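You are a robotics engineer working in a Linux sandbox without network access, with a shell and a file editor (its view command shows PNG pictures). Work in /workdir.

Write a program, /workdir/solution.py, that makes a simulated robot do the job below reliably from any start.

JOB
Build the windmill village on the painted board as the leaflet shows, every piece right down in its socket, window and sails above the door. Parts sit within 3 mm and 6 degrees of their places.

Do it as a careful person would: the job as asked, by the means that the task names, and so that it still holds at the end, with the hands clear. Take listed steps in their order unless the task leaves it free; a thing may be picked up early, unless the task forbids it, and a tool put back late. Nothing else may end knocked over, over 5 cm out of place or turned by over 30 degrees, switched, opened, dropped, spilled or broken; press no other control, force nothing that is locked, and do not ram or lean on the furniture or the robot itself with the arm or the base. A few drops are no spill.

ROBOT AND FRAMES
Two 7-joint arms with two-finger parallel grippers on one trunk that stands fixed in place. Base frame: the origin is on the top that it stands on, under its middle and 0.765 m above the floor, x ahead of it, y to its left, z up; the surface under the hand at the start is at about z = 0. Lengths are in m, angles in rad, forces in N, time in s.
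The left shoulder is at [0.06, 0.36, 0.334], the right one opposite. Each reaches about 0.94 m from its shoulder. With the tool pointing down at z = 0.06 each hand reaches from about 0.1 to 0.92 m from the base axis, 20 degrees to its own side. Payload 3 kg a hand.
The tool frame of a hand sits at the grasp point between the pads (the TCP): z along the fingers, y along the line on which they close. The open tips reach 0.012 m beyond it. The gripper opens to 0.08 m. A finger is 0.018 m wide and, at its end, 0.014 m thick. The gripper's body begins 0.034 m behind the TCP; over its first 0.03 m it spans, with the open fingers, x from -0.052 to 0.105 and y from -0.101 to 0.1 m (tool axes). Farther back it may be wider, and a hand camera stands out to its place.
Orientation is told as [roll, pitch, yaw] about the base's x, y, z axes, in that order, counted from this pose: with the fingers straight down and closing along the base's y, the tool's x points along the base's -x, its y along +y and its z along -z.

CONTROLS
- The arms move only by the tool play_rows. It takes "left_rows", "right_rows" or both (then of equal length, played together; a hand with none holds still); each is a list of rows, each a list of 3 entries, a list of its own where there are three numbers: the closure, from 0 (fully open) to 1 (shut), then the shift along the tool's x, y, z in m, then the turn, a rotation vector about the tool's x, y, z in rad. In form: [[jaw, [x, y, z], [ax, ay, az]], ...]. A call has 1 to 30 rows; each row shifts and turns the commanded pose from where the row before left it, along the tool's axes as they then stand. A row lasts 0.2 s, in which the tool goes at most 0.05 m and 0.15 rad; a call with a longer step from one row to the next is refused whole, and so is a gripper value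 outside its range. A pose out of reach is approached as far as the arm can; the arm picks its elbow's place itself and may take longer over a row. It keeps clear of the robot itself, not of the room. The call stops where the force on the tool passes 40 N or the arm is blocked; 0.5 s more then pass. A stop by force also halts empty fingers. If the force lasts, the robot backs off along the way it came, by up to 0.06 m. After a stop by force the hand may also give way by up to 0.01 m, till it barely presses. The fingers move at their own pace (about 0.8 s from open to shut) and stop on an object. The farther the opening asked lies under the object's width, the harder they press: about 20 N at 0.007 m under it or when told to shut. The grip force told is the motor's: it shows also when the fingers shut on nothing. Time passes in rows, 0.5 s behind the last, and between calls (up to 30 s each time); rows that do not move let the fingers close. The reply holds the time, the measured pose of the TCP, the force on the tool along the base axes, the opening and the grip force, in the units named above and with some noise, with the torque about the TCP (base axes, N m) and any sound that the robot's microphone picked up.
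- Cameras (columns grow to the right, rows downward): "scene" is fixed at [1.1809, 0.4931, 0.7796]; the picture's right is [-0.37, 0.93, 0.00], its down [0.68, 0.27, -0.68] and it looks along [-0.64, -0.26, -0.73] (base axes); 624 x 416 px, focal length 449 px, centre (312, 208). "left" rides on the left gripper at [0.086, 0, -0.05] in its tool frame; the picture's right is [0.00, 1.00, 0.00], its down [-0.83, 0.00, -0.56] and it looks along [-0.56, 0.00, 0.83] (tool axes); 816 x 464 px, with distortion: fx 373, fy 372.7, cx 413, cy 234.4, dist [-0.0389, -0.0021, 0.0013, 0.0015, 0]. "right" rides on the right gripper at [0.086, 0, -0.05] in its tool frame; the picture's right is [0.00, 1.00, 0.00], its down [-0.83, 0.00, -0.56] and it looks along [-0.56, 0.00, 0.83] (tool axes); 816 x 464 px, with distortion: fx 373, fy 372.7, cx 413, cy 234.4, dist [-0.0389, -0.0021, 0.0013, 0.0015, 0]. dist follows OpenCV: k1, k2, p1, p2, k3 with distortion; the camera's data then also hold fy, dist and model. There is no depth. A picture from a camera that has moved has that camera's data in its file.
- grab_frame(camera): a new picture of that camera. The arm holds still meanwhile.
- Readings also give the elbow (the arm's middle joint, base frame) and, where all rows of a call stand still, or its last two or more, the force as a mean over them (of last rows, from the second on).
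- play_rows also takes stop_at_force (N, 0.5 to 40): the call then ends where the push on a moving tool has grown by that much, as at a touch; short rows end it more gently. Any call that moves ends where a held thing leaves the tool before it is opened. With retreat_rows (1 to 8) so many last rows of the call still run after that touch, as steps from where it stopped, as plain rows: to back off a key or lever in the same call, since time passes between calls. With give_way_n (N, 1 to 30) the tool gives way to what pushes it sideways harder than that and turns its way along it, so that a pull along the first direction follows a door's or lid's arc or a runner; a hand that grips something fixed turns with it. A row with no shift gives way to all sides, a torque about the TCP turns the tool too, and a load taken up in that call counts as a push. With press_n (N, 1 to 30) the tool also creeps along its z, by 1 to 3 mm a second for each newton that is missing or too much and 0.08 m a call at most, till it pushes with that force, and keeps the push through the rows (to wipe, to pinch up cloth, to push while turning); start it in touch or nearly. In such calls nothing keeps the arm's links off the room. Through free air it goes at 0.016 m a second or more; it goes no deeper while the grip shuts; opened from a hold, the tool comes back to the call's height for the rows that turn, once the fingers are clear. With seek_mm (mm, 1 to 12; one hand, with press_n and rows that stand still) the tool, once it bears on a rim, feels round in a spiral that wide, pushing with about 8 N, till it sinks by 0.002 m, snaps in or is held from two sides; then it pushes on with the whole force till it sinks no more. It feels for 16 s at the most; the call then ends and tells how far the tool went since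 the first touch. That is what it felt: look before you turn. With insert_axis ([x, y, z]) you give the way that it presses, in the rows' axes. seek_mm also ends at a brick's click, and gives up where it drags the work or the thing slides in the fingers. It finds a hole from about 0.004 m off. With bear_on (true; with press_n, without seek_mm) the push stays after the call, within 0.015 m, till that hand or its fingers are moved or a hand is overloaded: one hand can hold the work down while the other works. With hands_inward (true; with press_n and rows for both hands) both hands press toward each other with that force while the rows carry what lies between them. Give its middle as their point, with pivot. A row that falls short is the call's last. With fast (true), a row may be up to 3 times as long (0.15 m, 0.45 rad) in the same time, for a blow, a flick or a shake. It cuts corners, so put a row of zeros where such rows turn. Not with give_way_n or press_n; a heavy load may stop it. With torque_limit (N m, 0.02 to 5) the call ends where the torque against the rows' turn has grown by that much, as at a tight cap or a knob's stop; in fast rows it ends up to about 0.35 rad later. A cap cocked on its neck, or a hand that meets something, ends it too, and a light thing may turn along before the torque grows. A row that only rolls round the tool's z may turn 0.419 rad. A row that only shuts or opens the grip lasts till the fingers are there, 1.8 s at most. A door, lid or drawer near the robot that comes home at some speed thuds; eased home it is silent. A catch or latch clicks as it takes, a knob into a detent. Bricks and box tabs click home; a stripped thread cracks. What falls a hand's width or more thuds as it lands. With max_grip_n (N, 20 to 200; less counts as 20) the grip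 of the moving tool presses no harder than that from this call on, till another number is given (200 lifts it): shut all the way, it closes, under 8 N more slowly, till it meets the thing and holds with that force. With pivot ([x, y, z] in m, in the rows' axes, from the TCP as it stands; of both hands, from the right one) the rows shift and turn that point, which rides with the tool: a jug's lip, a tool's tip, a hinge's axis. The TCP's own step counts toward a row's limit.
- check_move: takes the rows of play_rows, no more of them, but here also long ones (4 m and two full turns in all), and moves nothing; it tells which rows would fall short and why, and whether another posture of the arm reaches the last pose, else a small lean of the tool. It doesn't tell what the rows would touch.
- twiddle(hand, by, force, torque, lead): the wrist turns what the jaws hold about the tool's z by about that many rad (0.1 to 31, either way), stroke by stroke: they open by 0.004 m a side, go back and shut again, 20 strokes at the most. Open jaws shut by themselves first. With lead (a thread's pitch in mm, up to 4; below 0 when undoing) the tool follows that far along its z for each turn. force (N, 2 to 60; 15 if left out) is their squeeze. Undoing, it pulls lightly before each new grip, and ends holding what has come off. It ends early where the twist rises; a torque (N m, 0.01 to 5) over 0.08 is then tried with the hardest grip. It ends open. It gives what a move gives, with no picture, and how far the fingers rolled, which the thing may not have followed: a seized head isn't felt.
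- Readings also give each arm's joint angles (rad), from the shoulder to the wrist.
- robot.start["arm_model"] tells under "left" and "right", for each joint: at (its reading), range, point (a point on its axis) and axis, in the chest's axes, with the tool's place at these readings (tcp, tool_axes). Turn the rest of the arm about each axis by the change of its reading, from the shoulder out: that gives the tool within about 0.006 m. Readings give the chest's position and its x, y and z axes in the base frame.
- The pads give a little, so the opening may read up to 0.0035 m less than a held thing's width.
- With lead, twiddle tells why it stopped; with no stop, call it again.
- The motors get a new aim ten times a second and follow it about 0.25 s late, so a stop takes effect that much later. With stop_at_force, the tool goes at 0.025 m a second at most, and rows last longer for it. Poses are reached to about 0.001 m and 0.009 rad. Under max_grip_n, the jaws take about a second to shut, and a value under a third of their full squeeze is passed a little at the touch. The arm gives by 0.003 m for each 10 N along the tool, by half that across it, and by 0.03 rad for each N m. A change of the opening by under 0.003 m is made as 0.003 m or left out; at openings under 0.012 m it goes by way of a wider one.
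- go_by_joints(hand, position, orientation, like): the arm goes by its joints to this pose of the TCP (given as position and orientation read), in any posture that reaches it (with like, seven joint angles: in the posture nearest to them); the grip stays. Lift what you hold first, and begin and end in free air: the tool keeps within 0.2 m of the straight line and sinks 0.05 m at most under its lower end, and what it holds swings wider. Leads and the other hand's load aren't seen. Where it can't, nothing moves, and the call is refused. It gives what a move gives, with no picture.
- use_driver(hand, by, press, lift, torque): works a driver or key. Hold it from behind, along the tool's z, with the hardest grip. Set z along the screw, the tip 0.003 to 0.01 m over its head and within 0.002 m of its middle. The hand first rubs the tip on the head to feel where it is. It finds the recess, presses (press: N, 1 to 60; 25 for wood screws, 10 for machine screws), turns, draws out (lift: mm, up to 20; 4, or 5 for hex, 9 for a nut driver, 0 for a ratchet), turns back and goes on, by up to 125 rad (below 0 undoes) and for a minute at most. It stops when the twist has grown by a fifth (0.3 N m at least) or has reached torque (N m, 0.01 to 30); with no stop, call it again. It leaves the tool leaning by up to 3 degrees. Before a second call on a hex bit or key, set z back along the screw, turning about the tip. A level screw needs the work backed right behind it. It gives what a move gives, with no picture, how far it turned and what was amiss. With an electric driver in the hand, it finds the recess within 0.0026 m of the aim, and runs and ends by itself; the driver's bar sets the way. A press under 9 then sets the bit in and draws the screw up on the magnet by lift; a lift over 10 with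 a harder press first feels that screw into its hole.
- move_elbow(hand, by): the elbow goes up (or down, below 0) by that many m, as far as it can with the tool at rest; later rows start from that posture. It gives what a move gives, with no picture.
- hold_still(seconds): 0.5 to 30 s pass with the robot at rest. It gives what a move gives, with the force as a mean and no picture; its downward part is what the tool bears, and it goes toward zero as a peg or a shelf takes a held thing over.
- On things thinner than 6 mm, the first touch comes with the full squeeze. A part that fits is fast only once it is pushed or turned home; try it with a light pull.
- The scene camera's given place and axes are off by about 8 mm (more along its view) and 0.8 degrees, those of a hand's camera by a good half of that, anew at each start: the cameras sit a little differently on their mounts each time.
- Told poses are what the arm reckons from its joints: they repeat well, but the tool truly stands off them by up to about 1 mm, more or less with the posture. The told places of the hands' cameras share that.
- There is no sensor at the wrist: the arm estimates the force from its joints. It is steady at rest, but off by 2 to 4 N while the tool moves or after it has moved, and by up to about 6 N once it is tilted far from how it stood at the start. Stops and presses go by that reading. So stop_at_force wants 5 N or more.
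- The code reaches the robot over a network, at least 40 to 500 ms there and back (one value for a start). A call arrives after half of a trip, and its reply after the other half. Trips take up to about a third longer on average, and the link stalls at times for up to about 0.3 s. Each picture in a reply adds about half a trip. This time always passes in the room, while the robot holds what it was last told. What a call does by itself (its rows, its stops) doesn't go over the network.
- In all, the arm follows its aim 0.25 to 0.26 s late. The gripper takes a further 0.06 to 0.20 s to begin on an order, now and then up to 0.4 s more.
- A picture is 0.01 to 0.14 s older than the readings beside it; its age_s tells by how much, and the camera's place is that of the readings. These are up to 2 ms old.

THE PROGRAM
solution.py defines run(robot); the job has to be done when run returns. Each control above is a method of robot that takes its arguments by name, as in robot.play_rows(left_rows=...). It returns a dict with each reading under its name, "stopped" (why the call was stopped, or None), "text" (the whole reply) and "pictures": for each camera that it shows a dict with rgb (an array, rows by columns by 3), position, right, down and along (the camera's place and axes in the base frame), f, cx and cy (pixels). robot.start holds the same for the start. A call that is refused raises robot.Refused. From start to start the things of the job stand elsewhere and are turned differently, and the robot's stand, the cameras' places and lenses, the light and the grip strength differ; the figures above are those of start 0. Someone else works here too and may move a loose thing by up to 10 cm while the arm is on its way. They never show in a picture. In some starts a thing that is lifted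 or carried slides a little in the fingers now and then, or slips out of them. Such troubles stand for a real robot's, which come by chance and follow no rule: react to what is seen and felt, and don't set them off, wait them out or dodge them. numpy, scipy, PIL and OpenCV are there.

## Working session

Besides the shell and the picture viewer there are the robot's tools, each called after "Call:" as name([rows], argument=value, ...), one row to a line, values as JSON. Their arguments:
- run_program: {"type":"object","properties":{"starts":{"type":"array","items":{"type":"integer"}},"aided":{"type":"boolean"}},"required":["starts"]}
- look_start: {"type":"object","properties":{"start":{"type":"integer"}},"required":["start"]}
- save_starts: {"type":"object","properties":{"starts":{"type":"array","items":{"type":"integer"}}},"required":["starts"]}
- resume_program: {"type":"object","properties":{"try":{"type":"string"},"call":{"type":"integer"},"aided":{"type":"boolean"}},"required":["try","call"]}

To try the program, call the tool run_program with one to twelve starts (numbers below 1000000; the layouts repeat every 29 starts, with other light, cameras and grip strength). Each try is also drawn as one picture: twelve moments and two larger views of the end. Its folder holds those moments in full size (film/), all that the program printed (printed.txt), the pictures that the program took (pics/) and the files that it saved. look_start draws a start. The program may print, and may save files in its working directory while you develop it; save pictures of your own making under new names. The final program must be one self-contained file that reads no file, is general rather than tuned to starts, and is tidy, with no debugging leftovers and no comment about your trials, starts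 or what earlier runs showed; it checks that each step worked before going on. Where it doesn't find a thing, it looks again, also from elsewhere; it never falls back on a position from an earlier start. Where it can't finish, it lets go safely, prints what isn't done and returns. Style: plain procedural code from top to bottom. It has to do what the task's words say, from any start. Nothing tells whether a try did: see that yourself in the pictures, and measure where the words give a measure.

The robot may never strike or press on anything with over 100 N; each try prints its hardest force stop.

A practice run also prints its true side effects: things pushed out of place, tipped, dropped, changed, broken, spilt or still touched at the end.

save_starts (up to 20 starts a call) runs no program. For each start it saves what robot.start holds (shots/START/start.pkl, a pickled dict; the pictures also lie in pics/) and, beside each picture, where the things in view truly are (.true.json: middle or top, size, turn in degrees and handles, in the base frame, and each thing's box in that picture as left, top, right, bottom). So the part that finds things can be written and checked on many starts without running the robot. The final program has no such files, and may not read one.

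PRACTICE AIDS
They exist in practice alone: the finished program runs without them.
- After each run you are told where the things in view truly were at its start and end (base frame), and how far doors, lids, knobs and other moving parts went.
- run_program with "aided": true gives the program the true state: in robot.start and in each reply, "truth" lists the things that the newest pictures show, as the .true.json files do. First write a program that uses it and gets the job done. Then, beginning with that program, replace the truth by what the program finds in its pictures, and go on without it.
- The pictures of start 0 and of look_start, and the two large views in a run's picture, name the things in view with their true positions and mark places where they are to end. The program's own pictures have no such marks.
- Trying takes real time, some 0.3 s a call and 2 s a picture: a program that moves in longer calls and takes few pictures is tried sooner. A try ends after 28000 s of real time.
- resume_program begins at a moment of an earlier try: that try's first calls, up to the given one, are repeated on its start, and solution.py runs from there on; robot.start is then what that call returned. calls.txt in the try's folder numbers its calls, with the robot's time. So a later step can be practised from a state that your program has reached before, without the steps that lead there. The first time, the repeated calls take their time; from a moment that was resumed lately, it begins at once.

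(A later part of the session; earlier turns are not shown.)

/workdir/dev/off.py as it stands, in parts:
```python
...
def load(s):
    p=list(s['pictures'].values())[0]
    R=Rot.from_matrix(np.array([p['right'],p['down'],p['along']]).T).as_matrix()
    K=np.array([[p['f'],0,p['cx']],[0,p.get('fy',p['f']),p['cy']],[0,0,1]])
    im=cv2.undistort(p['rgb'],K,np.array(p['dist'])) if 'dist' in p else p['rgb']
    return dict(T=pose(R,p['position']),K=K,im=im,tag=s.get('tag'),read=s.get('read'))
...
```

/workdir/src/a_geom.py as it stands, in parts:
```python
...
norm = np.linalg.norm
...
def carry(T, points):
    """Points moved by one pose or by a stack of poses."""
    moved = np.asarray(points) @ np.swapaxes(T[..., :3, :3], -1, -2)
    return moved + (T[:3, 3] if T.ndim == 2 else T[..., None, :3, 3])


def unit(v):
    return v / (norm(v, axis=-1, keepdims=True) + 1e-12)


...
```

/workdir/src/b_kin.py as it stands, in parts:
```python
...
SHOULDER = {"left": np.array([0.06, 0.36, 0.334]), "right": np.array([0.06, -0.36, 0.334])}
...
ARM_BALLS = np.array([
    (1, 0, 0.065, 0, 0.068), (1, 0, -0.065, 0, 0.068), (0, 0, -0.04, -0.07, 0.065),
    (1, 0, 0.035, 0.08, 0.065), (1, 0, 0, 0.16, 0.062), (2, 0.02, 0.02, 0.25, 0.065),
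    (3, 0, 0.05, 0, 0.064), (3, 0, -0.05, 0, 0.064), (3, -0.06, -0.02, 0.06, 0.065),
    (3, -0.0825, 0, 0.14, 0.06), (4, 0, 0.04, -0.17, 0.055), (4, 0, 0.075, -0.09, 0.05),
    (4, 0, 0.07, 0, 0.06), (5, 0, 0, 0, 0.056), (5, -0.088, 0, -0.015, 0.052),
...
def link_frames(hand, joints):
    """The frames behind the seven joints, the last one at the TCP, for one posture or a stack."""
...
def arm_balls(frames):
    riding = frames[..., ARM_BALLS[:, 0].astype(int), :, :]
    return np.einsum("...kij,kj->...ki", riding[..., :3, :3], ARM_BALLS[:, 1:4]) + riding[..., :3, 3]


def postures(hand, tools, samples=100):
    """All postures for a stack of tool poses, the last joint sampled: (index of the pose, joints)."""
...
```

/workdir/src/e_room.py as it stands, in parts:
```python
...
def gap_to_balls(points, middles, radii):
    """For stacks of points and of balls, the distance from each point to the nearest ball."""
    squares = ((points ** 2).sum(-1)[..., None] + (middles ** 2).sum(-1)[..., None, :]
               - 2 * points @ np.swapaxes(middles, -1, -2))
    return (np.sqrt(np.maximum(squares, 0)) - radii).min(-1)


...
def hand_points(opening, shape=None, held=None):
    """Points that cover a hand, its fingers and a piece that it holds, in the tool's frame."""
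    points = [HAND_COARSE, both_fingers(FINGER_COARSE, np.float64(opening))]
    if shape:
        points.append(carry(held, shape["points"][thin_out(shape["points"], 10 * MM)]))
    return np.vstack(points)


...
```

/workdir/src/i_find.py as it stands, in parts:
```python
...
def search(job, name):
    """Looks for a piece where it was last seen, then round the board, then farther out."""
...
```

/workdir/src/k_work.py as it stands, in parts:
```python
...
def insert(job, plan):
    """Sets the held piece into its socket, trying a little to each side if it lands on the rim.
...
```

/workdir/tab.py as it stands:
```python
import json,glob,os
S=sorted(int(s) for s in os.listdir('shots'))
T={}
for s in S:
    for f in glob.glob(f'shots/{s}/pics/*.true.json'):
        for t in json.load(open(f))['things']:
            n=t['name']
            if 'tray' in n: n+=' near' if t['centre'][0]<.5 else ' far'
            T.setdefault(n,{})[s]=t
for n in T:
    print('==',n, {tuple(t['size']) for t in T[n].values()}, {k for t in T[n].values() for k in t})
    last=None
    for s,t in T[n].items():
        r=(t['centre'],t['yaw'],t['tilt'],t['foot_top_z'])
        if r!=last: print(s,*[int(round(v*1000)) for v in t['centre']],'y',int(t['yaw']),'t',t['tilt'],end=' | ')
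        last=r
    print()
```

```bash
cd /workdir && cat src/f_move.py src/b_kin.py; cat dev/dbg.py
```

```text
# ---------------------------------------------------------------- moving the arms and taking pictures

def tool_pose(job, hand):
    axes = Rotation.from_euler("xyz", job["reading"][hand + "_orientation"]).as_matrix() @ FINGERS_DOWN
    return pose(axes, job["reading"][hand + "_position"])


def rows_between(start, end, opening, step):
    twist, way = turn_of(inv(start) @ end), end[:3, 3] - start[:3, 3]
    count = max(1, int(np.ceil(max(norm(way) / step, norm(twist) / 0.1))))
    return [[float(1 - opening / OPEN), ((start @ turn(twist * k / count))[:3, :3].T @ way / count).tolist(),
             (twist / count).tolist()] for k in range(count)]


def glide(job, hand, target, step=0.02, **options):
    """Moves the tool in a straight line; False if it was stopped or fell short."""
    rows = rows_between(job["aim"][hand], target, job["opening"][hand], step)
    for first in range(0, len(rows), 30):
        job["reading"] = job["robot"].play_rows(**{hand + "_rows": rows[first:first + 30]}, **options)
        if job["reading"]["stopped"]:
            break
    got = tool_pose(job, hand)
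    arrived = not job["reading"]["stopped"] and norm(got[:3, 3] - target[:3, 3]) < 5 * MM
    way = unit(target[:3, 3] - job["aim"][hand][:3, 3])
    on_line = shift(way * (way @ (got[:3, 3] - target[:3, 3]))) @ target
    astray = norm(on_line[:3, 3] - got[:3, 3]) > 3 * MM or norm(turn_of(inv(got) @ target)) > 0.03
    job["aim"][hand] = target if arrived else got if astray else on_line
    return arrived


def settle(job, hand, target):
    """Brings the tool to a pose, then takes out most of what the joints' friction has left of the way."""
    arrived = glide(job, hand, target, 0.01)
    for _ in range(3):
        miss = target[:3, 3] - tool_pose(job, hand)[:3, 3]
        if not arrived or norm(miss) < 0.45 * MM:
            break
        arrived = glide(job, hand, shift(0.6 * miss) @ job["aim"][hand])
    return arrived


def set_jaws(job, hand, opening, **options):
    job["opening"][hand] = float(np.clip(opening, 0, OPEN))
    rows = rows_between(np.eye(4), np.eye(4), job["opening"][hand], 1) * 2
    job["reading"] = job["robot"].play_rows(**{hand + "_rows": rows}, **options)
    return job["reading"][hand + "_width"]


def holding(job):
    held = job["held"]
    return job["reading"][held["hand"] + "_width"] > max(1.5 * MM, held["width"] - 12 * MM)


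def swing(job, hand, goal, splits=4):
    """Moves by the joints, in parts that keep the tool close to a straight line."""
    start, T = joints_of(job, hand), tool_at(hand, goal)
    track = tool_at(hand, np.linspace(start, goal, 15))[:, :3, 3]
    bulge = norm(track - np.linspace(track[0], track[-1], 15), axis=1).max()
    sag = min(track[0, 2], track[-1, 2]) - track[:, 2].min()
    if splits and (bulge > 0.1 or sag > 0.02 or abs(goal - start).max() > 2.2):
        return swing(job, hand, (start + goal) / 2, splits - 1) and swing(job, hand, goal, splits - 1)
    angles = Rotation.from_matrix(T[:3, :3] @ FINGERS_DOWN).as_euler("xyz")
    try:
        job["reading"] = job["robot"].go_by_joints(hand=hand, position=T[:3, 3].tolist(),
                                                   orientation=angles.tolist(), like=goal.tolist())
    except job["robot"].Refused:
        return False
    job["aim"][hand] = tool_pose(job, hand) if job["reading"]["stopped"] else T
    return not job["reading"]["stopped"]


def rise_clear(job, hand, room):
    """Lifts the tool straight up until it and its load are in free air."""
    rises = np.arange(0, 0.3, 0.01)
    tools = np.array([shift(rise * Z) @ job["aim"][hand] for rise in rises])
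    first = in_free_air(tools, room, carried_points(job, hand)).argmax()
    if first:
        glide(job, hand, shift(0.01 * Z) @ tools[first])


def travel(job, hand, goal, room):
    rise_clear(job, hand, room)
    for attempt in range(3):
        stops = route(job, hand, goal, room, attempt > 0)
        if stops is None:
            return False
        if all(swing(job, hand, joints) for joints in stops):
            return True
        if job["held"] and not holding(job):
            break
    return False


def park(job, hand):
    """Folds an arm up over its pedestal, turned away from the work where there is room."""
    room = surroundings(job)
    for away in (1.0, 0.6, 0.3, 0.0, -0.4):
        joints = np.array([-away, -0.85, 0, 2.4, 0, 1.6, 0])
        clear = arm_gap(job, hand, joints[None], room, HAND_COARSE)[0] > 0.03
        roomy = above(room["coarse"], 2, carry(tool_at(hand, joints), HAND_COARSE)).min() > 0.08
        if clear and roomy and travel(job, hand, joints, room):
            return


def take_turn(job, hand):
    """Lets this hand work, with the other one out of its way."""
    if job["working"] != hand:
        job["working"] = hand
        park(job, HANDS[hand == "left"])


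def view_of(picture, mount=np.eye(4)):
    lens = np.array([[picture["f"], 0, picture["cx"]], [0, picture.get("fy", picture["f"]), picture["cy"]], [0, 0, 1.0]])
    axes = Rotation.from_matrix(np.array([picture["right"], picture["down"], picture["along"]]).T).as_matrix()
    image = cv2.undistort(np.asarray(picture["rgb"], np.uint8), lens, np.array(picture.get("dist", np.zeros(5)), float))
    return {"image": image, "lens": lens, "pose": pose(axes, picture["position"]) @ mount,
            "gain": np.ones(3, np.float32), "fingers": []}


def snap(job, hand):
    """A picture from a hand's camera, taken with the arm at rest."""
    job["reading"] = job["robot"].hold_still(seconds=0.5)
    view = view_of(job["robot"].grab_frame(camera=hand)["pictures"][hand], job["mount"].get(hand, np.eye(4)))
    view["tool"] = tool_pose(job, hand)
    view["gain"] = job["gain"].get(hand, view["gain"])
    half = shift(Y * (job["reading"][hand + "_width"] / 2 - 0.5 * MM))
    view["fingers"] = [(FINGER, view["tool"] @ turn(Z * a) @ half) for a in (0, np.pi)]
    return view


def bearing(azimuth, elevation):
    """The way that a camera looks, for a compass angle and an angle below the horizon (degrees)."""
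    return turns(2, azimuth * DEG) @ turns(1, elevation * DEG) @ X


def bearings(elevations, every=45):
    return [bearing(a, e) for e in elevations for a in range(0, 360 if e < 90 else 1, every)]


def camera_poses(target, ways, distances, rolls=range(0, 360, 30)):
    poses = []
    for way, distance, roll in itertools.product(ways, distances, rolls):
        right = unit(np.cross(Z, way + 1e-6 * X))
        poses.append(pose(np.c_[right, np.cross(way, right), way], target - distance * way) @ turn(Z * roll * DEG))
    return np.array(poses)


def bring_camera(job, hand, cameras, costs, room):
    """Takes the hand's camera to the cheapest of these poses that the arm can get to."""
    tools = cameras @ inv(job["camera"][hand] @ job["mount"].get(hand, np.eye(4)))
    points = carry(tools, carried_points(job, hand))
    usable = (above(room["coarse"], 0, points).min(1) > 0.025) & (norm(tools[:, :3, 3] - SHOULDER[hand], axis=1) < 0.93)
    for _ in range(3):
        found = best_posture(job, hand, tools[usable], np.asarray(costs)[usable], room, gap=0.035)
        if found is None:
            return False
        if travel(job, hand, found[1], room):
            return True
        usable[np.flatnonzero(usable)[found[0]]] = False
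    return False


# ---------------------------------------------------------------- the arms' kinematics and bulk

FINGERS_DOWN = np.diag([-1.0, 1.0, -1.0])
SHOULDER = {"left": np.array([0.06, 0.36, 0.334]), "right": np.array([0.06, -0.36, 0.334])}
JOINT_SIGN = {"left": np.array([-1, 1, -1, 1, -1, 1, -1]), "right": np.ones(7)}
JOINT_LOW = np.array([-2.862, -1.727, -2.862, 0.105, -2.862, -0.575, -3.647])
JOINT_HIGH = np.array([2.862, 1.727, 2.862, 3.036, 2.862, 3.124, 2.076])
UPPER_ARM = np.array([0.0825, 0, 0.316])
FOREARM = np.array([-0.0825, 0, 0.384])
WRIST = np.array([-0.088, 0, 0.207])
OPEN = 0.08

# Balls that cover an arm: the joint they ride behind, their place in its frame, their radius.
ARM_BALLS = np.array([
    (1, 0, 0.065, 0, 0.068), (1, 0, -0.065, 0, 0.068), (0, 0, -0.04, -0.07, 0.065),
    (1, 0, 0.035, 0.08, 0.065), (1, 0, 0, 0.16, 0.062), (2, 0.02, 0.02, 0.25, 0.065),
    (3, 0, 0.05, 0, 0.064), (3, 0, -0.05, 0, 0.064), (3, -0.06, -0.02, 0.06, 0.065),
    (3, -0.0825, 0, 0.14, 0.06), (4, 0, 0.04, -0.17, 0.055), (4, 0, 0.075, -0.09, 0.05),
    (4, 0, 0.07, 0, 0.06), (5, 0, 0, 0, 0.056), (5, -0.088, 0, -0.015, 0.052),
    (5, -0.088, 0, 0.035, 0.047), (5, -0.088, 0, 0.065, 0.047)])


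def link_frames(hand, joints):
    """The frames behind the seven joints, the last one at the TCP, for one posture or a stack."""
    q = np.asarray(joints) * JOINT_SIGN[hand]
    frames = np.zeros(q.shape + (4, 4))
    R, p = np.eye(3), SHOULDER[hand]
    for k, axis in enumerate((2, 1, 2, 1, 2, 1, 2)):
        p = p + R @ {3: UPPER_ARM, 4: FOREARM, 6: WRIST}.get(k, np.zeros(3))
        R = R @ turns(axis, q[..., k])
        frames[..., k, :3, :3], frames[..., k, :3, 3], frames[..., k, 3, 3] = R, p, 1
    return frames


def tool_at(hand, joints):
    return link_frames(hand, joints)[..., 6, :, :]


def arm_balls(frames):
    riding = frames[..., ARM_BALLS[:, 0].astype(int), :, :]
    return np.einsum("...kij,kj->...ki", riding[..., :3, :3], ARM_BALLS[:, 1:4]) + riding[..., :3, 3]


def postures(hand, tools, samples=100):
    """All postures for a stack of tool poses, the last joint sampled: (index of the pose, joints)."""
    rolls = np.linspace(JOINT_LOW[6] + 0.1, JOINT_HIGH[6] - 0.1, samples) * JOINT_SIGN[hand][6]
    index, q7, branch = (g.ravel() for g in np.meshgrid(np.arange(len(tools)), rolls, (1, -1), indexing="ij"))
    R = tools[index, :3, :3] @ turns(2, -q7)
    wrist = tools[index, :3, 3] - SHOULDER[hand] - R @ WRIST
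    a, b = norm(UPPER_ARM), norm(FOREARM)
    bend = ((wrist ** 2).sum(1) - a * a - b * b) / (2 * a * b)
    q4 = np.arcsin(UPPER_ARM[0] / a) - np.arcsin(FOREARM[0] / b) + np.arccos(np.clip(bend, -1, 1))
    in_forearm = turns(1, -q4) @ UPPER_ARM + FOREARM
    in_wrist = np.einsum("nij,ni->nj", R, wrist)
    ratio = in_forearm[:, 2] / np.hypot(in_wrist[:, 0], in_wrist[:, 2])
    ok = (abs(bend) < 0.985) & (abs(ratio) < 1)
    index, q7, branch, R, q4, in_forearm, in_wrist, ratio = (
        v[ok] for v in (index, q7, branch, R, q4, in_forearm, in_wrist, ratio))
    q6 = branch * np.arccos(ratio) - np.arctan2(in_wrist[:, 0], in_wrist[:, 2])
    between = np.einsum("nij,nj->ni", turns(1, q6), in_wrist)
    q5 = np.arctan2(0, in_forearm[:, 0]) - np.arctan2(between[:, 1], between[:, 0])
    R = R @ turns(1, -q6) @ turns(2, -q5) @ turns(1, -q4)
    q1, q3 = np.arctan2(R[:, 1, 2], R[:, 0, 2]), np.arctan2(R[:, 2, 1], -R[:, 2, 0])
    q2 = np.arccos(np.clip(R[:, 2, 2], -1, 1))
    q = np.vstack([np.c_[q1, q2, q3, q4, q5, q6, q7], np.c_[q1 + np.pi, -q2, q3 + np.pi, q4, q5, q6, q7]])
    q[:, :6] = (q[:, :6] + np.pi) % (2 * np.pi) - np.pi
    q *= JOINT_SIGN[hand]
    ok = ((q > JOINT_LOW + 0.04) & (q < JOINT_HIGH - 0.04)).all(1)
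    return np.tile(index, 2)[ok], q[ok]


def strain(joints):
    """How awkward postures are: near a joint's end, stretched out, or with the elbow swung aside."""
    room = np.minimum(joints - JOINT_LOW, JOINT_HIGH - joints)
    return (2 * (np.clip(1 - room / 0.35, 0, 1) ** 2).sum(-1) + 4 * np.clip(1.1 - joints[..., 3], 0, 1) ** 2
            + 0.25 * joints[..., 2] ** 2 + 0.1 * joints[..., 4] ** 2 + 0.1 * joints[..., 0] ** 2
            + (np.sin(joints[..., 1]) * np.sin(joints[..., 2])) ** 2)


import glob,pickle,time,sys,os
for f in sorted(glob.glob('/workdir/src/*.py')): exec(compile(open(f).read(),f,'exec'))
np.set_printoptions(precision=2, suppress=True, linewidth=170)
from off import sheet, grid
def overlay(view,items,centre=None,size=370,radius=None,text=''):
    shape,T=items[0]
    c,d=project(view,carry(T,shape['middle']) if centre is None else centre)
    r=(radius or shape['radius'])*1.1*view['lens'][0,0]/d;k=size/(2*r)
    A=np.array([[k,0,size/2-k*c[0]],[0,k,size/2-k*c[1]]])
    if view['pose'][2,1]>0: A=np.array([[-1,0,size],[0,-1,size]])@np.vstack([A,[0,0,1]])
    im=cv2.warpAffine(np.ascontiguousarray(view['image'][:,:,::-1]),A,(size,size),flags=cv2.INTER_CUBIC)
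    for (shape,T),col in zip(items,[(0,255,0),(255,0,255),(255,255,0),(0,255,255)]*5):
        rims,b=outline(view,shape,T,[],500)
        for p,bb in zip(project(view,carry(T,rims[:,0]))[0]@A[:,:2].T+A[:,2],b):
            cv2.circle(im,(int(p[0]*16),int(p[1]*16)),14,col,-1,cv2.LINE_AA,4)
    for cc,t in (((0,0,0),3),((255,255,255),1)): cv2.putText(im,text,(3,14),0,.45,cc,t)
    return im
import json
def loadpic(path,mount=np.eye(4)):
    p=json.load(open(path[:-4]+'.json')); p['rgb']=cv2.imread(path)[:,:,::-1]
    return view_of(p,mount)
def truth_of(start):
    out={}
    for f in glob.glob(f'/workdir/shots/{start}/pics/*.true.json'):
        for t in json.load(open(f))['things']: out[t['name']]=t
    return out
def topmap(cloud,px=.0012,zmax=.09,lo=None,hi=None):
    lo=cloud[:,:2].min(0) if lo is None else np.array(lo); hi=cloud[:,:2].max(0) if hi is None else np.array(hi)
    w,h=((hi-lo)/px).astype(int)+2
    a=np.zeros((h,w,3),np.uint8);b=a.copy()
    c=cloud[((cloud[:,:2]>lo)&(cloud[:,:2]<hi)).all(1)];c=c[np.argsort(c[:,2])]
    cm=cv2.applyColorMap(np.arange(256,dtype=np.uint8)[None],cv2.COLORMAP_TURBO)[0]
    u=((c[:,0]-lo[0])/px).astype(int);v=((hi[1]-c[:,1])/px).astype(int)
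    for du,dv in ((1,1),(0,1),(1,0),(0,0)):
        if c.shape[1]>3: a[v+dv,u+du]=np.clip(c[:,5:2:-1],0,255)
        b[v+dv,u+du]=cm[np.clip((c[:,2]+.005)/zmax*255,0,255).astype(int)]
    return a,b
TRUE={"tower foot":"mill tower foot","tower top":"mill tower top","olive tree":"little olive tree","donkey":"clay donkey"}
def vs_truth(shape,T,t):
    return np.r_[(carry(T,shape['middle'])-t['centre'])*1000,np.arccos(np.clip(T[2,2],-1,1))/DEG-t['tilt'],(np.arctan2(T[1,0],T[0,0])/DEG-t['yaw']+180)%360-180].round(1)
def loadov(path):
    name,T,small,poses,board=pickle.load(open(path,'rb'))
    views=[dict(v,image=cv2.imdecode(v['image'],1),fingers=[(FINGER,t) for t in v['fingers']]) for v in small]
    return name,T,views,poses,board
def loadjob(path):
    job=pickle.load(open('/workdir/runs/'+path,'rb')); job['kit']=build_kit(); return job
def roommap(room,c,r=.09,zmax=.05,px=740):
    h=room['fine'];g=np.mgrid[-r:r:px*1j,-r:r:px*1j];P=np.dstack([c[0]+g[1],c[1]-g[0],0*g[0]])
    return cv2.applyColorMap(np.clip(-above(h,0,P)/zmax*255,0,255).astype(np.uint8),cv2.COLORMAP_TURBO)
def why(job,hand,name):
    shape,T=job['kit'][name],job['poses'][name]; room=surroundings(job,name)
    chosen=clears_piece(shape,way_out(job,name)@T[:3,:3],np.arange(len(shape['grasps'])))
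    tools=T@shape['grasps'][chosen];w=shape['widths'][chosen]
    for ww in np.unique(w):
        k=w==ww
        f=lowest_over(room['fine'],1,tools[k],both_fingers(FINGER_FINE,np.minimum(OPEN,w[k]+PLAY)))*1000
        f0=lowest_over(room['fine'],0,tools[k],both_fingers(FINGER_FINE,w[k]))*1000
        h=lowest_over(room['fine'],2,tools[k],HAND_FINE)*1000
        print('w',ww,'clear',k.sum(),'finger best',f.max().round(1),(f>1.5).sum(),'closed',(f0>1).sum(),'hand',(h>5).sum(),'crowd',np.isfinite(crowding(job,hand,room,tools[k],w[k])).sum(),'stance',np.isfinite(stance_costs(job,hand,room,tools[k],w[k])).sum())
    print('spots',np.round(free_spots(job,hand,room,shape['radius']+.005),2)[:,:2].tolist() if free_spots(job,hand,room,shape['radius']+.005) else None)
def upgrade(job):
    job.setdefault('last seen',{})
    if 'hanging' not in job:
        points=job['tall'];job["tall"], crown = points[points[:, 2] <= 0.29], points[points[:, 2] > 0.29]
        stems = np.r_[np.median(crown[:, :2], axis=0), 0.15] - crown
        job["tall"] = np.vstack([job["tall"], crown + 0.45 * stems])
        job["hanging"] = np.vstack([crown] + [crown + share * stems - 0.06 * Z for share in (0, 0.2, 0.35)])
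    return job
def tilt(T): return round(np.arccos(np.clip(T[2,2],-1,1))/DEG)
def show(job,name,r):
    if not r: return print(name,'NO PLAN')
    sh=job['kit'][name];G=sh['grasps'][r['grasp']];T=seat_of(job,r['socket'])@r['spin'] if r['socket'] else r['pose']
    print(name,'->',r['socket'] or 'rest %s t%d'%(T[:2,3]*1000,tilt(T)),'w',round(sh['widths'][r['grasp']]*1000),'at',G[:3,3]*1000,'tilts',180-tilt(job['poses'][name]@G),180-tilt(T@G))
    return T
```

```bash
cd /workdir && cat > dev/p1.py <<'EOF'
import sys; sys.path.insert(0,'/workdir/dev')
from dbg import *
import re
P=pickle.load(open('/workdir/runs/018_start0/probe.pkl','rb'))
print(len(P))
from collections import Counter
c=Counter()
for tools,text,q in P[:8]:
    print(type(text), str(text)[:400])
for tools,text,q in P:
    t=' '.join(text) if not isinstance(text,str) else text
    m=re.search(r'row (\d+): ([^;]*)',t)
    c[m.group(2) if m else 'ok']+=1
print(c)
EOF
python3 dev/p1.py; cat dev/e4.py
```

```text
360
<class 'str'> left hand would fall short: row 16, 17, 18, 19, 20, 21, 22, 23, 24, 25, 26, 27, 28, 29, 30 (row 16: joint 4 at its end (1 is at the shoulder); short by 0.007 m and 0.0 rad; no clear posture reaches the last pose from here)
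<class 'str'> left hand would fall short: row 24, 25, 26, 27, 28, 29, 30 (row 24: the arm would meet the robot's body; short by 0.011 m and 0.0 rad; no clear posture reaches the last pose from here)
<class 'str'> left hand would fall short: row 12, 13, 14, 15, 16, 17, 18, 19, 20, 21, 22, 23, 24, 25, 26, 27, 28, 29, 30 (row 12: the arm would meet the robot's body; short by 0.005 m and 0.0 rad; no clear posture reaches the last pose from here)
<class 'str'> left hand would fall short: row 20, 21, 22, 23, 24, 25, 26, 27, 28, 29, 30 (row 20: the arm would meet the robot's body; short by 0.009 m and 0.0 rad; no clear posture reaches the last pose from here)
<class 'str'> left hand would fall short: row 13, 14, 15, 16, 17, 18, 19, 20, 21, 22, 23, 24, 25, 26, 27, 28, 29, 30 (row 13: joint 4 at its end (1 is at the shoulder); short by 0.01 m and 0.0 rad; no clear posture reaches the last pose from here)
<class 'str'> left hand would fall short: row 24, 25, 26, 27, 28, 29, 30 (row 24: the arm would meet the robot's body; short by 0.009 m and 0.0 rad; no clear posture reaches the last pose from here)
<class 'str'> left hand would fall short: row 16, 17, 18, 19, 20, 21, 22, 23, 24, 25, 26, 27, 28, 29, 30 (row 16: the arm would meet the robot's body; short by 0.007 m and 0.0 rad; no clear posture reaches the last pose from here)
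<class 'str'> left hand would fall short: row 15, 16, 17, 18, 19, 20, 21, 22, 23, 24, 25, 26, 27, 28, 29, 30 (row 15: the arm would meet the robot's body; short by 0.009 m and 0.0 rad; no clear posture reaches the last pose from here)
Counter({"the arm would meet the robot's body": 172, 'joint 4 at its end (1 is at the shoulder)': 148, 'joint 4, 7 at its end (1 is at the shoulder)': 12, 'joint 4, 6 at its end (1 is at the shoulder)': 10, 'joint 4, 5 at its end (1 is at the shoulder)': 6, 'joint 2, 4 at its end (1 is at the shoulder)': 6, 'joint 5 at its end (1 is at the shoulder)': 4, 'joint 3, 7 at its end (1 is at the shoulder)': 1, "the arm can't take that pose from this posture": 1})
def run(robot):
    import time,pickle
    np.set_printoptions(precision=2,suppress=True,linewidth=200)
    t=time.time()
    job = {"robot": robot, "reading": robot.start, "chance": np.random.default_rng(0), "working": None, "held": None,
           "mount": {}, "gain": {}, "poses": {}, "clutter": np.zeros((0, 3)), "tall": np.zeros((0, 3)),
           "opening": dict.fromkeys(HANDS, OPEN)}
    job["aim"] = {hand: tool_pose(job, hand) for hand in HANDS}
    job["camera"] = {hand: inv(job["aim"][hand]) @ view_of(robot.start["pictures"][hand])["pose"] for hand in HANDS}
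    job["board"],score=spot_board(view_of(robot.start["pictures"]["scene"]),(0.55,0),0.55)
    for hand in HANDS:
        glide(job,hand,shift(Z*(0.38-job['aim'][hand][2,3]))@job['aim'][hand])
    print(look_around(job,'left'),len(job['tall']),round(time.time()-t))
    scans=[]
    spots=carry(job['board'],box((-.27,0,.29),(-.2,-.04),(0,)))
    for p in sorted(spots,key=nearer_hand):
        h=nearer_hand(p)
        ok=make_ready(job,h); s=scan(job,h,p); print(h[0],ok,s and len(s[0]),round(time.time()-t),end='; ')
        if s: scans.append(s)
    print({h:np.r_[m[:3,3],turn_of(m)]*1000 for h,m in job['mount'].items()},job['board'][:3,3]*1000,job['gain'])
    del job['robot']
    pickle.dump((job,scans),open('scan.pkl','wb'))
```

```bash
cd /workdir && cat > dev/p1.py <<'EOF'
import sys; sys.path.insert(0,'/workdir/dev')
from dbg import *
import re
P=pickle.load(open('/workdir/runs/018_start0/probe.pkl','rb'))
rows=[]
def follow(tools,q):
    out=[]
    q=np.array(q)
    for T in tools:
        i,J=postures('left',T[None],300)
        if not len(J): out.append(None); continue
        q=J[norm(J-q,axis=1).argmin()]; out.append(q)
    return out
import matplotlib; matplotlib.use('Agg')
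EOF
python3 -c "import matplotlib" ; cat > dev/p1.py <<'EOF'
import sys; sys.path.insert(0,'/workdir/dev')
from dbg import *
import re
P=pickle.load(open('/workdir/runs/018_start0/probe.pkl','rb'))
S=SHOULDER['left']
im=np.full((800,1200,3),255,np.uint8)
pts=hand_points(0.08)
stat=[]
for tools,text,q in P:
    m=re.search(r'row (\d+): ([^;]*); short by ([\d.]+)',text)
    k=int(m.group(1))-1; body='body' in m.group(2); short=float(m.group(3))
    if k<1: continue
    T=tools[k].copy(); d=unit(tools[k-1][:3,3]-T[:3,3]); T[:3,3]+=d*min(short,.01)
    w=carry(T,pts); r=norm(w[:,:2]-S[:2],axis=1); j=r.argmin()
    ped=np.interp(w[:,2],(0,.14,.33,.4),(.076,.057,.057,-.1)); g=(r-ped); jj=g.argmin()
    i,J=postures('left',T[None],300)
    if len(J):
        qq=J[norm(J-np.array(q),axis=1).argmin()]
        fr=link_frames('left',qq[None]); b=arm_balls(fr); R=ARM_BALLS[:,4]
        g2=gap_to_balls(w[None],b[:,:4],R[:4]).min(); g3=(gap_to_balls(b[:,11:],b[:,:4],R[:4])-R[11:]).min()
        g4=(norm(b[0,9:,:2]-S[:2],axis=1)-R[9:]-np.interp(b[0,9:,2],(0,.14,.33,.4),(.076,.057,.057,-.1))).min()
        q4=qq[3]
    else: g2=g3=g4=q4=np.nan
    stat.append((body,g[jj],w[jj,2],g2,g3,g4,q4,*pts[jj]))
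stat=np.array(stat)
B=stat[stat[:,0]==1]
print(len(B)); print('hand-ped gap pct',np.percentile(B[:,1],[0,5,25,50,75,90,95,100])*1000)
for row in B[np.argsort(B[:,1])][::4]: print((row[1:]*[1000,1000,1000,1000,1000,1,1000,1000,1000]).round(1))
N=stat[stat[:,0]==0]; print('nonbody min gaps',np.sort(N[:,1])[:20]*1000)
EOF
python3 dev/p1.py
```

```text
163
hand-ped gap pct [  9.    19.85  29.08  35.28  73.74 128.89 146.37 193.14]
[   9.   126.3   90.5   39.4  -11.8    3.    28.   -96.  -150. ]
[15.1 22.9 86.3 47.7 63.   3.   9.  54.5 12. ]
[  19.8   87.9   63.2  -18.2   23.6    3.   -21.   103.  -110. ]
[ 22.1  22.9 132.1  62.2  61.2   3.   -9.  -54.5  12. ]
[  23.6  162.6   58.1   28.6   61.3    3.   -28.   -96.  -150. ]
[ 24.9  86.7 108.3  32.7  36.1   3.   21.  103.  -45. ]
[ 26.3  86.7 105.9  29.   33.9   3.   21.  103.  -45. ]
[  26.6  177.6   52.6    7.8   49.2    3.    28.   -96.  -150. ]
[ 27.4  78.   35.7 -33.   37.7   3.  -21.  103.  -45. ]
[  28.3   70.    36.6   15.9   51.     3.    21.  -103.   -45. ]
[  29.   155.9   49.3  -17.5   55.4    3.   -28.    96.  -150. ]
[ 30.5  61.1 122.8  16.8  54.3   3.  107.  -18.  -66. ]
[ 30.9  71.   56.2   9.8  41.    3.  -52.  -17.  -46. ]
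[ 31.1 106.   89.4  33.2  39.4   3.  107.   18.  -66. ]
[ 31.9  86.   53.1  19.3  40.    3.  -52.   17.  -46. ]
[  32.6  177.6   56.     0.8   43.9    3.   -28.    96.  -150. ]
[  32.8   74.5  112.1  -16.5   25.4    3.   -21.  -103.   -45. ]
[ 33.1  76.1  67.6   6.6  54.2   3.  107.  -18.  -66. ]
[ 34.   77.5 105.  100.3 108.4   3.   19.  -98.  -34. ]
[ 34.7 126.7  57.1 -33.3  27.    3.  -21.  103.  -45. ]
[  35.3  125.8   81.6   38.5   52.     3.   -21.   103.  -110. ]
[ 36.3 135.7 113.4  49.7  83.2   3.  107.   18.  -66. ]
[ 37.1  89.5  92.1  92.7  99.8   2.7 -21.  103.  -45. ]
[  37.2  140.9   69.3    9.7   24.8    3.   -28.    96.  -150. ]
[ 39.5  37.9  87.5  97.6 105.3   3.    9.  -54.5  12. ]
[ 41.9  28.7  87.5  -6.8 -25.9   3.  107.   18.  -66. ]
[ 49.7 162.3  76.6  93.4 106.8   3.  107.    6.  -66. ]
[  58.6  217.6   61.9   17.1   87.3    3.    28.   -96.  -150. ]
[  60.   206.3   38.3  -26.9   -1.5    3.    28.    96.  -150. ]
[ 63.3  74.1  79.8 -41.1  28.3   3.   -9.   54.5  12. ]
[  65.9  195.9   52.1  -20.6    8.5    3.    28.    96.  -150. ]
[ 76.7 123.7  76.6 -12.9  49.5   3.  107.  -18.  -66. ]
[ 86.9 185.8  89.3  40.4 113.9   3.  -52.    5.7 -46. ]
[101.7 168.9  84.5  41.8 141.8   3.  -21.  103.  -45. ]
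[ 112.6  220.8   70.6   42.3  130.7    3.   -21.  -103.  -110. ]
[123.6  86.  152.4  82.5  96.8   3.  -52.    5.7 -46. ]
[127.7 177.9 107.9  41.2 129.9   3.  -52.   17.  -46. ]
[130.3 177.9 110.7  41.1 138.1   3.  -52.   17.  -46. ]
[ 144.1  154.2    nan    nan    nan    nan   45.     0.  -150. ]
[ 150.   118.5  200.3   78.    80.3    2.8  -39.    22.5 -150. ]
[ 163.2  270.   127.1   41.9  113.6    3.   -28.    96.  -150. ]
nonbody min gaps [22.08 22.9  23.74 25.76 25.93 26.97 28.21 29.06 30.96 31.66 32.18 32.23 32.4  32.72 33.3  33.51 33.59 34.28 34.39 34.44]Traceback (most recent call last):
  File "<string>", line 1, in <module>
    import matplotlib
ModuleNotFoundError: No module named 'matplotlib'
```

```bash
cd /workdir && python3 - <<'EOF'
import pickle,re
from collections import Counter
P=pickle.load(open('/workdir/runs/018_start0/probe.pkl','rb'))
print(Counter(re.sub(r'[\d.]+','#',t.split('rad;')[-1]) for _,t,_ in P))
EOF
grep -rh "fall short" runs/*/log.txt runs/*/printed.txt 2>/dev/null | sed 's/.*rad;//' | sed 's/[0-9.]\+/#/g' | cut -c1-200 | sort | uniq -c | sort -rn | head; cat dev/hooks.py; python3 tab.py | head -5 | cut -c1-400
```

```text
Counter({' no clear posture reaches the last pose from here)': 360})
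      3  no clear posture reaches the last pose from here; it does with the tool turned by [-#, #, #] rad about the base axes)
      2  no clear posture reaches the last pose from here; it does with the tool turned by [-#, #, -#] rad about the base axes)
      1  no clear posture reaches the last pose from here)
      1  another posture of the arm reaches the last pose)', 'truth': [{'name': 'painted village board', 'centre': [#, #, #], 'size': [#, #, #], 'yaw': #, 'tilt': #, 'foot_top_z': [#, #]}, {'name': 'mill towe


# ======== DEV HOOKS (not in final)
import time as _time, pickle as _pickle, os as _os, traceback as _tb
np.set_printoptions(precision=1,suppress=True,linewidth=200)
_t0=_time.time(); _S={'n':0,'ov':0,'job':None}
class _Done(BaseException): pass
def _log(*a):
    with open('log.txt','a') as f: print('%4d c%d'%(_time.time()-_t0,_S['n']),*a,file=f)
def _six(T): return ' '.join('%.1f'%v for v in np.r_[T[:3,3]*1000,turn_of(T)/DEG])
def _tilt(T): return round(np.arccos(np.clip(T[2,2],-1,1))/DEG)
class _Robot:
    def __init__(s,r): s._r=r; s.start=r.start; s.Refused=r.Refused
    def __getattr__(s,n):
        f=getattr(s._r,n)
        def g(**k):
            try: out=f(**k)
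            except s.Refused as e: _log('   REFUSED',n,str(e)[:150]); raise
            if n!='check_move': _S['n']+=1
            elif 'fall short' in ' '.join(out): _log('   SHORT',out['text'][:300])
            if out.get('stopped'):
                h=k.get('hand') or ('left' if 'left_rows' in k else 'right')
                j=_S['job'];hd=j and j['held']
                d=inv(seat_of(j,hd['name']))@tool_pose({'reading':out},h)@hd['pose'] if hd else None
                _log('   touch' if 'changed by as' in out['stopped'] else '   STOP '+n+' '+out['stopped'][:120],d[:3,3]*1000 if hd and norm(d[:3,3])<.04 else np.array(out[h+'_position'])*1000)
            for key in out:
                if 'sound' in key or 'heard' in key: _log('   SOUND',n,out[key])
            return out
        return g
def _overlay(view,shape,T,text,size=300):
    c,d=project(view,carry(T,shape['middle'])); r=shape['radius']*1.15*view['lens'][0,0]/d;k=size/(2*r)
    A=np.array([[k,0,size/2-k*c[0]],[0,k,size/2-k*c[1]]])
    if view['pose'][2,1]>0: A=np.array([[-1,0,size],[0,-1,size]])@np.vstack([A,[0,0,1]])
    im=cv2.warpAffine(np.ascontiguousarray(view['image'][:,:,::-1]),A,(size,size),flags=cv2.INTER_CUBIC)
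    rims,b=outline(view,shape,T,[],250)
    for p in project(view,carry(T,rims[:,0]))[0]@A[:,:2].T+A[:,2]: cv2.circle(im,(int(p[0]*16),int(p[1]*16)),12,(0,255,0),-1,cv2.LINE_AA,4)
    for cc,t in (((0,0,0),3),((255,255,255),1)): cv2.putText(im,text,(3,14),0,.45,cc,t)
    return im
def _wrap(name,after,before=None):
    f=globals()[name]
    def g(*a,**k):
        b=before(*a,**k) if before else None
        r=f(*a,**k)
        try: after(r,b,*a,**k)
        except Exception: _log('hook error',name,_tb.format_exc()[-300:])
        return r
    globals()[name]=g
def _keep(kind,name,shape,T,views,score):
    _os.makedirs('ov',exist_ok=True)
    for i,v in enumerate(views): cv2.imwrite('ov/%04d_%d_%s_%s.jpg'%(_S['n'],i,kind,name.replace(' ','')),_overlay(v,shape,T,'c%d %s %.2f'%(_S['n'],kind,score)))
    small=[dict(v,image=cv2.imencode('.jpg',v['image'],[1,97])[1],fingers=[t for _,t in v['fingers']]) for v in views]
    _pickle.dump((name,T,small,dict(_S['job']['poses']),_S['job']['board']),open('ov/%04d_%s_%s.pkl'%(_S['n'],kind,name.replace(' ','')),'wb'))
def _a(r,b,shape,views,prior,*a): _S['prev']=_S.get('fit'); _S['fit']=(r[0],r[1],views,prior)
_wrap('best_fit',_a)
def _a(r,b,job,hand,name):
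    T,s,views,_=_S['fit']; _keep('look',name,job['kit'][name],T,views,s); e=seat_error(job,name)
    _log(' look',hand[0],name,r,'%.2f'%s,len(views),'mid',carry(T,job['kit'][name]['middle'])*1000,'tilt',_tilt(T),'UNMARKED'*(name in job['unmarked']),'err %.1f %.1f %.1f'%(e[0]/MM,e[1]/MM,e[2]/DEG) if e[0]<.02 else '')
_wrap('look_closely',_a)
def _a(r,b,job,view):
    h=job['held']; _keep('held',h['name'],job['kit'][h['name']],view['tool']@h['pose'],[view],_S['prev'][1])
    d=h['pose']@inv(b)
    if not r or norm(d[:3,3])>_OPT.get('quiet',1)*.001 or norm(turn_of(d))>_OPT.get('quiet',1)*1.2*DEG:
        _log('   held',r,'%.2f %.2f'%(_S['prev'][1],_S['fit'][1]) if _S['fit'][2][0] is view else 'skin','d',_six(d),'w %.1f'%(job['reading'][h['hand']+'_width']*1000))
_wrap('see_held',_a,lambda job,view:job['held']['pose'].copy())
def _a(r,b,job,view):
    d=inv(b)@job['board']
    if not r or norm(d[:3,3])>.0015: _log('   board',r,_six(d))
_wrap('follow_board',_a,lambda job,view:job['board'])
def _a(r,b,job,hand,name):
    if not r:
        _pickle.dump({k:v for k,v in job.items() if k not in('robot','kit')},open('noplan%d.pkl'%_S['n'],'wb')); return _log('  NO PLAN',hand,name)
    sh=job['kit'][name];G=sh['grasps'][r['grasp']];T=seat_of(job,r['socket'])@r['spin'] if r['socket'] else r['pose']
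    _log('  plan',hand[0],r['socket'] or 'rest %s t%d'%(T[:2,3]*1000,_tilt(T)),'w',round(sh['widths'][r['grasp']]*1000),'at',G[:3,3]*1000,'tilts',180-_tilt(job['poses'][name]@G),180-_tilt(T@G))
_wrap('plan_move',_a)
_wrap('pick',lambda r,b,job,hand,*a: r or _log('  PICK FAILED fit %.2f'%_S['fit'][1]))
_wrap('insert',lambda r,b,*a: r or _log('  INSERT FAILED'))
_wrap('lay_down',lambda r,b,*a: r or _log('  LAY FAILED'))
_wrap('travel',lambda r,b,*a: r or _log('  TRAVEL FAILED'))
_wrap('find_board',lambda r,b,*a: _log('  FIND BOARD',r))
def _b(job,way):
    h=job['held']; d=inv(seat_of(job,h['name']))@tool_pose(job,h['hand'])@h['pose']
    if norm(d[:3,3])<.03: _log('   release at',_six(d))
    if _OPT.get('press') and norm(d[:3,3])<.03:
        job['reading']=job['robot'].play_rows(**{h['hand']+'_rows':[[1,[0,0,0],[0,0,0]]]*10},press_n=18,insert_axis=(-way@job['aim'][h['hand']][:3,:3]).tolist())
        _log('   pressed',job['reading']['text'][-200:].replace(chr(10),' ') if 'click' in job['reading']['text'] else '');see_held(job,snap(job,h['hand']))
        _log('   after press',_six(inv(seat_of(job,h['name']))@tool_pose(job,h['hand'])@h['pose']))
_wrap('let_go',lambda *a:0,_b)
_wrap('calibrate',lambda r,b,job,hand: _log('calibrate',hand,r,r and _six(job['mount'][hand]),'board',_six(job['board'])))
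def _a(r,b,job,scans,names):
    _log('recognise',len(scans),'scans; missing',[n for n in names if n not in job['poses']])
    if len(names)>3 or any(n not in job['poses'] for n in names): _pickle.dump(({k:v for k,v in job.items() if k not in('robot','kit')},[(v,c.astype(np.float32)) for v,c in scans]),open('scan%d.pkl'%_S['n'],'wb'))
_wrap('recognise',_a)
def _b(job,name):
    _pickle.dump({k:v for k,v in job.items() if k not in('robot','kit')},open('job%d.pkl'%_S['n'],'wb')); _log('==',name); _S['t']=_time.time()
    if name==_OPT.get('until'): raise _Done()
_wrap('set_piece',lambda r,b,job,name: r or _log('GAVE UP',name),_b)
def _b(*a):
    if _time.time()-_S.get('t',_t0)>_OPT.get('limit',900): _log('TIME LIMIT'); raise _Done()
_wrap('snap',lambda *a:0,_b)
_begin=begin
def begin(robot):
    if 'job' in _OPT:
        job=_pickle.load(open(_OPT['job'],'rb')); job.update(robot=robot,kit=build_kit()); job.setdefault('last seen',{}); _S['n']=int(_OPT['job'].split('job')[-1][:-4])
    else: job=_begin(robot)
    _S['job']=job
    return job
_run=run
def run(robot):
    try: _run(_Robot(robot))
    except _Done: pass
    except Exception: _log(_tb.format_exc()); raise
    _log('end')
def _a(r,b,prior,T):
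    if abs(prior['spread'][2]-.0025)<1e-9 and abs(prior['spread'][0]-.0003)<1e-9 and _S.get('fit') and _S['fit'][0] is T: _log('   roof %.1f score %.2f'%(r[2]*1000,_S['fit'][1]))
_wrap('departure',_a)
== painted village board {(0.25, 0.19, 0.019)} {'box', 'size', 'yaw', 'name', 'centre', 'foot_top_z', 'tilt'}
0 549 183 10 y 180 t 0 | 1 549 183 10 y -180 t 0 | 3 549 183 10 y 180 t 0 | 6 554 202 10 y -179 t 0 | 7 592 -151 10 y 92 t 0 | 8 556 203 10 y 180 t 0 | 9 549 183 10 y -180 t 0 | 11 549 183 10 y 180 t 0 | 12 550 200 10 y -177 t 0 | 13 549 183 10 y -180 t 0 | 14 549 183 10 y 180 t 0 | 17 554 181 10 y -180 t 0 | 18 549 183 10 y 180 t 0 | 20 583 -149 10 y 90 t 0 | 21 549 183 10 y -180 t 0 | 25 549 199
== mill tower foot {(0.058, 0.068, 0.06)} {'box', 'size', 'yaw', 'name', 'centre', 'foot_top_z', 'tilt'}
0 751 413 38 y -145 t 0 | 1 756 405 38 y -146 t 0 | 2 769 417 38 y -24 t 0 | 3 631 403 30 y -59 t 0 | 4 637 407 30 y -141 t 0 | 5 756 404 38 y -146 t 0 | 6 765 411 38 y -146 t 0 | 7 706 -347 38 y 2 t 0 | 8 660 437 30 y 118 t 0 | 9 612 458 30 y -113 t 0 | 11 618 380 30 y 22 t 0 | 12 801 434 38 y 72 t 0 | 13 755 406 38 y -142 t 0 | 14 756 404 38 y -146 t 0 | 15 610 417 30 y -44 t 0 | 16 627 388 30 y
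== mill tower top {(0.055, 0.055, 0.05)} {'box', 'size', 'yaw', 'name', 'centre', 'foot_top_z', 'tilt'}
```

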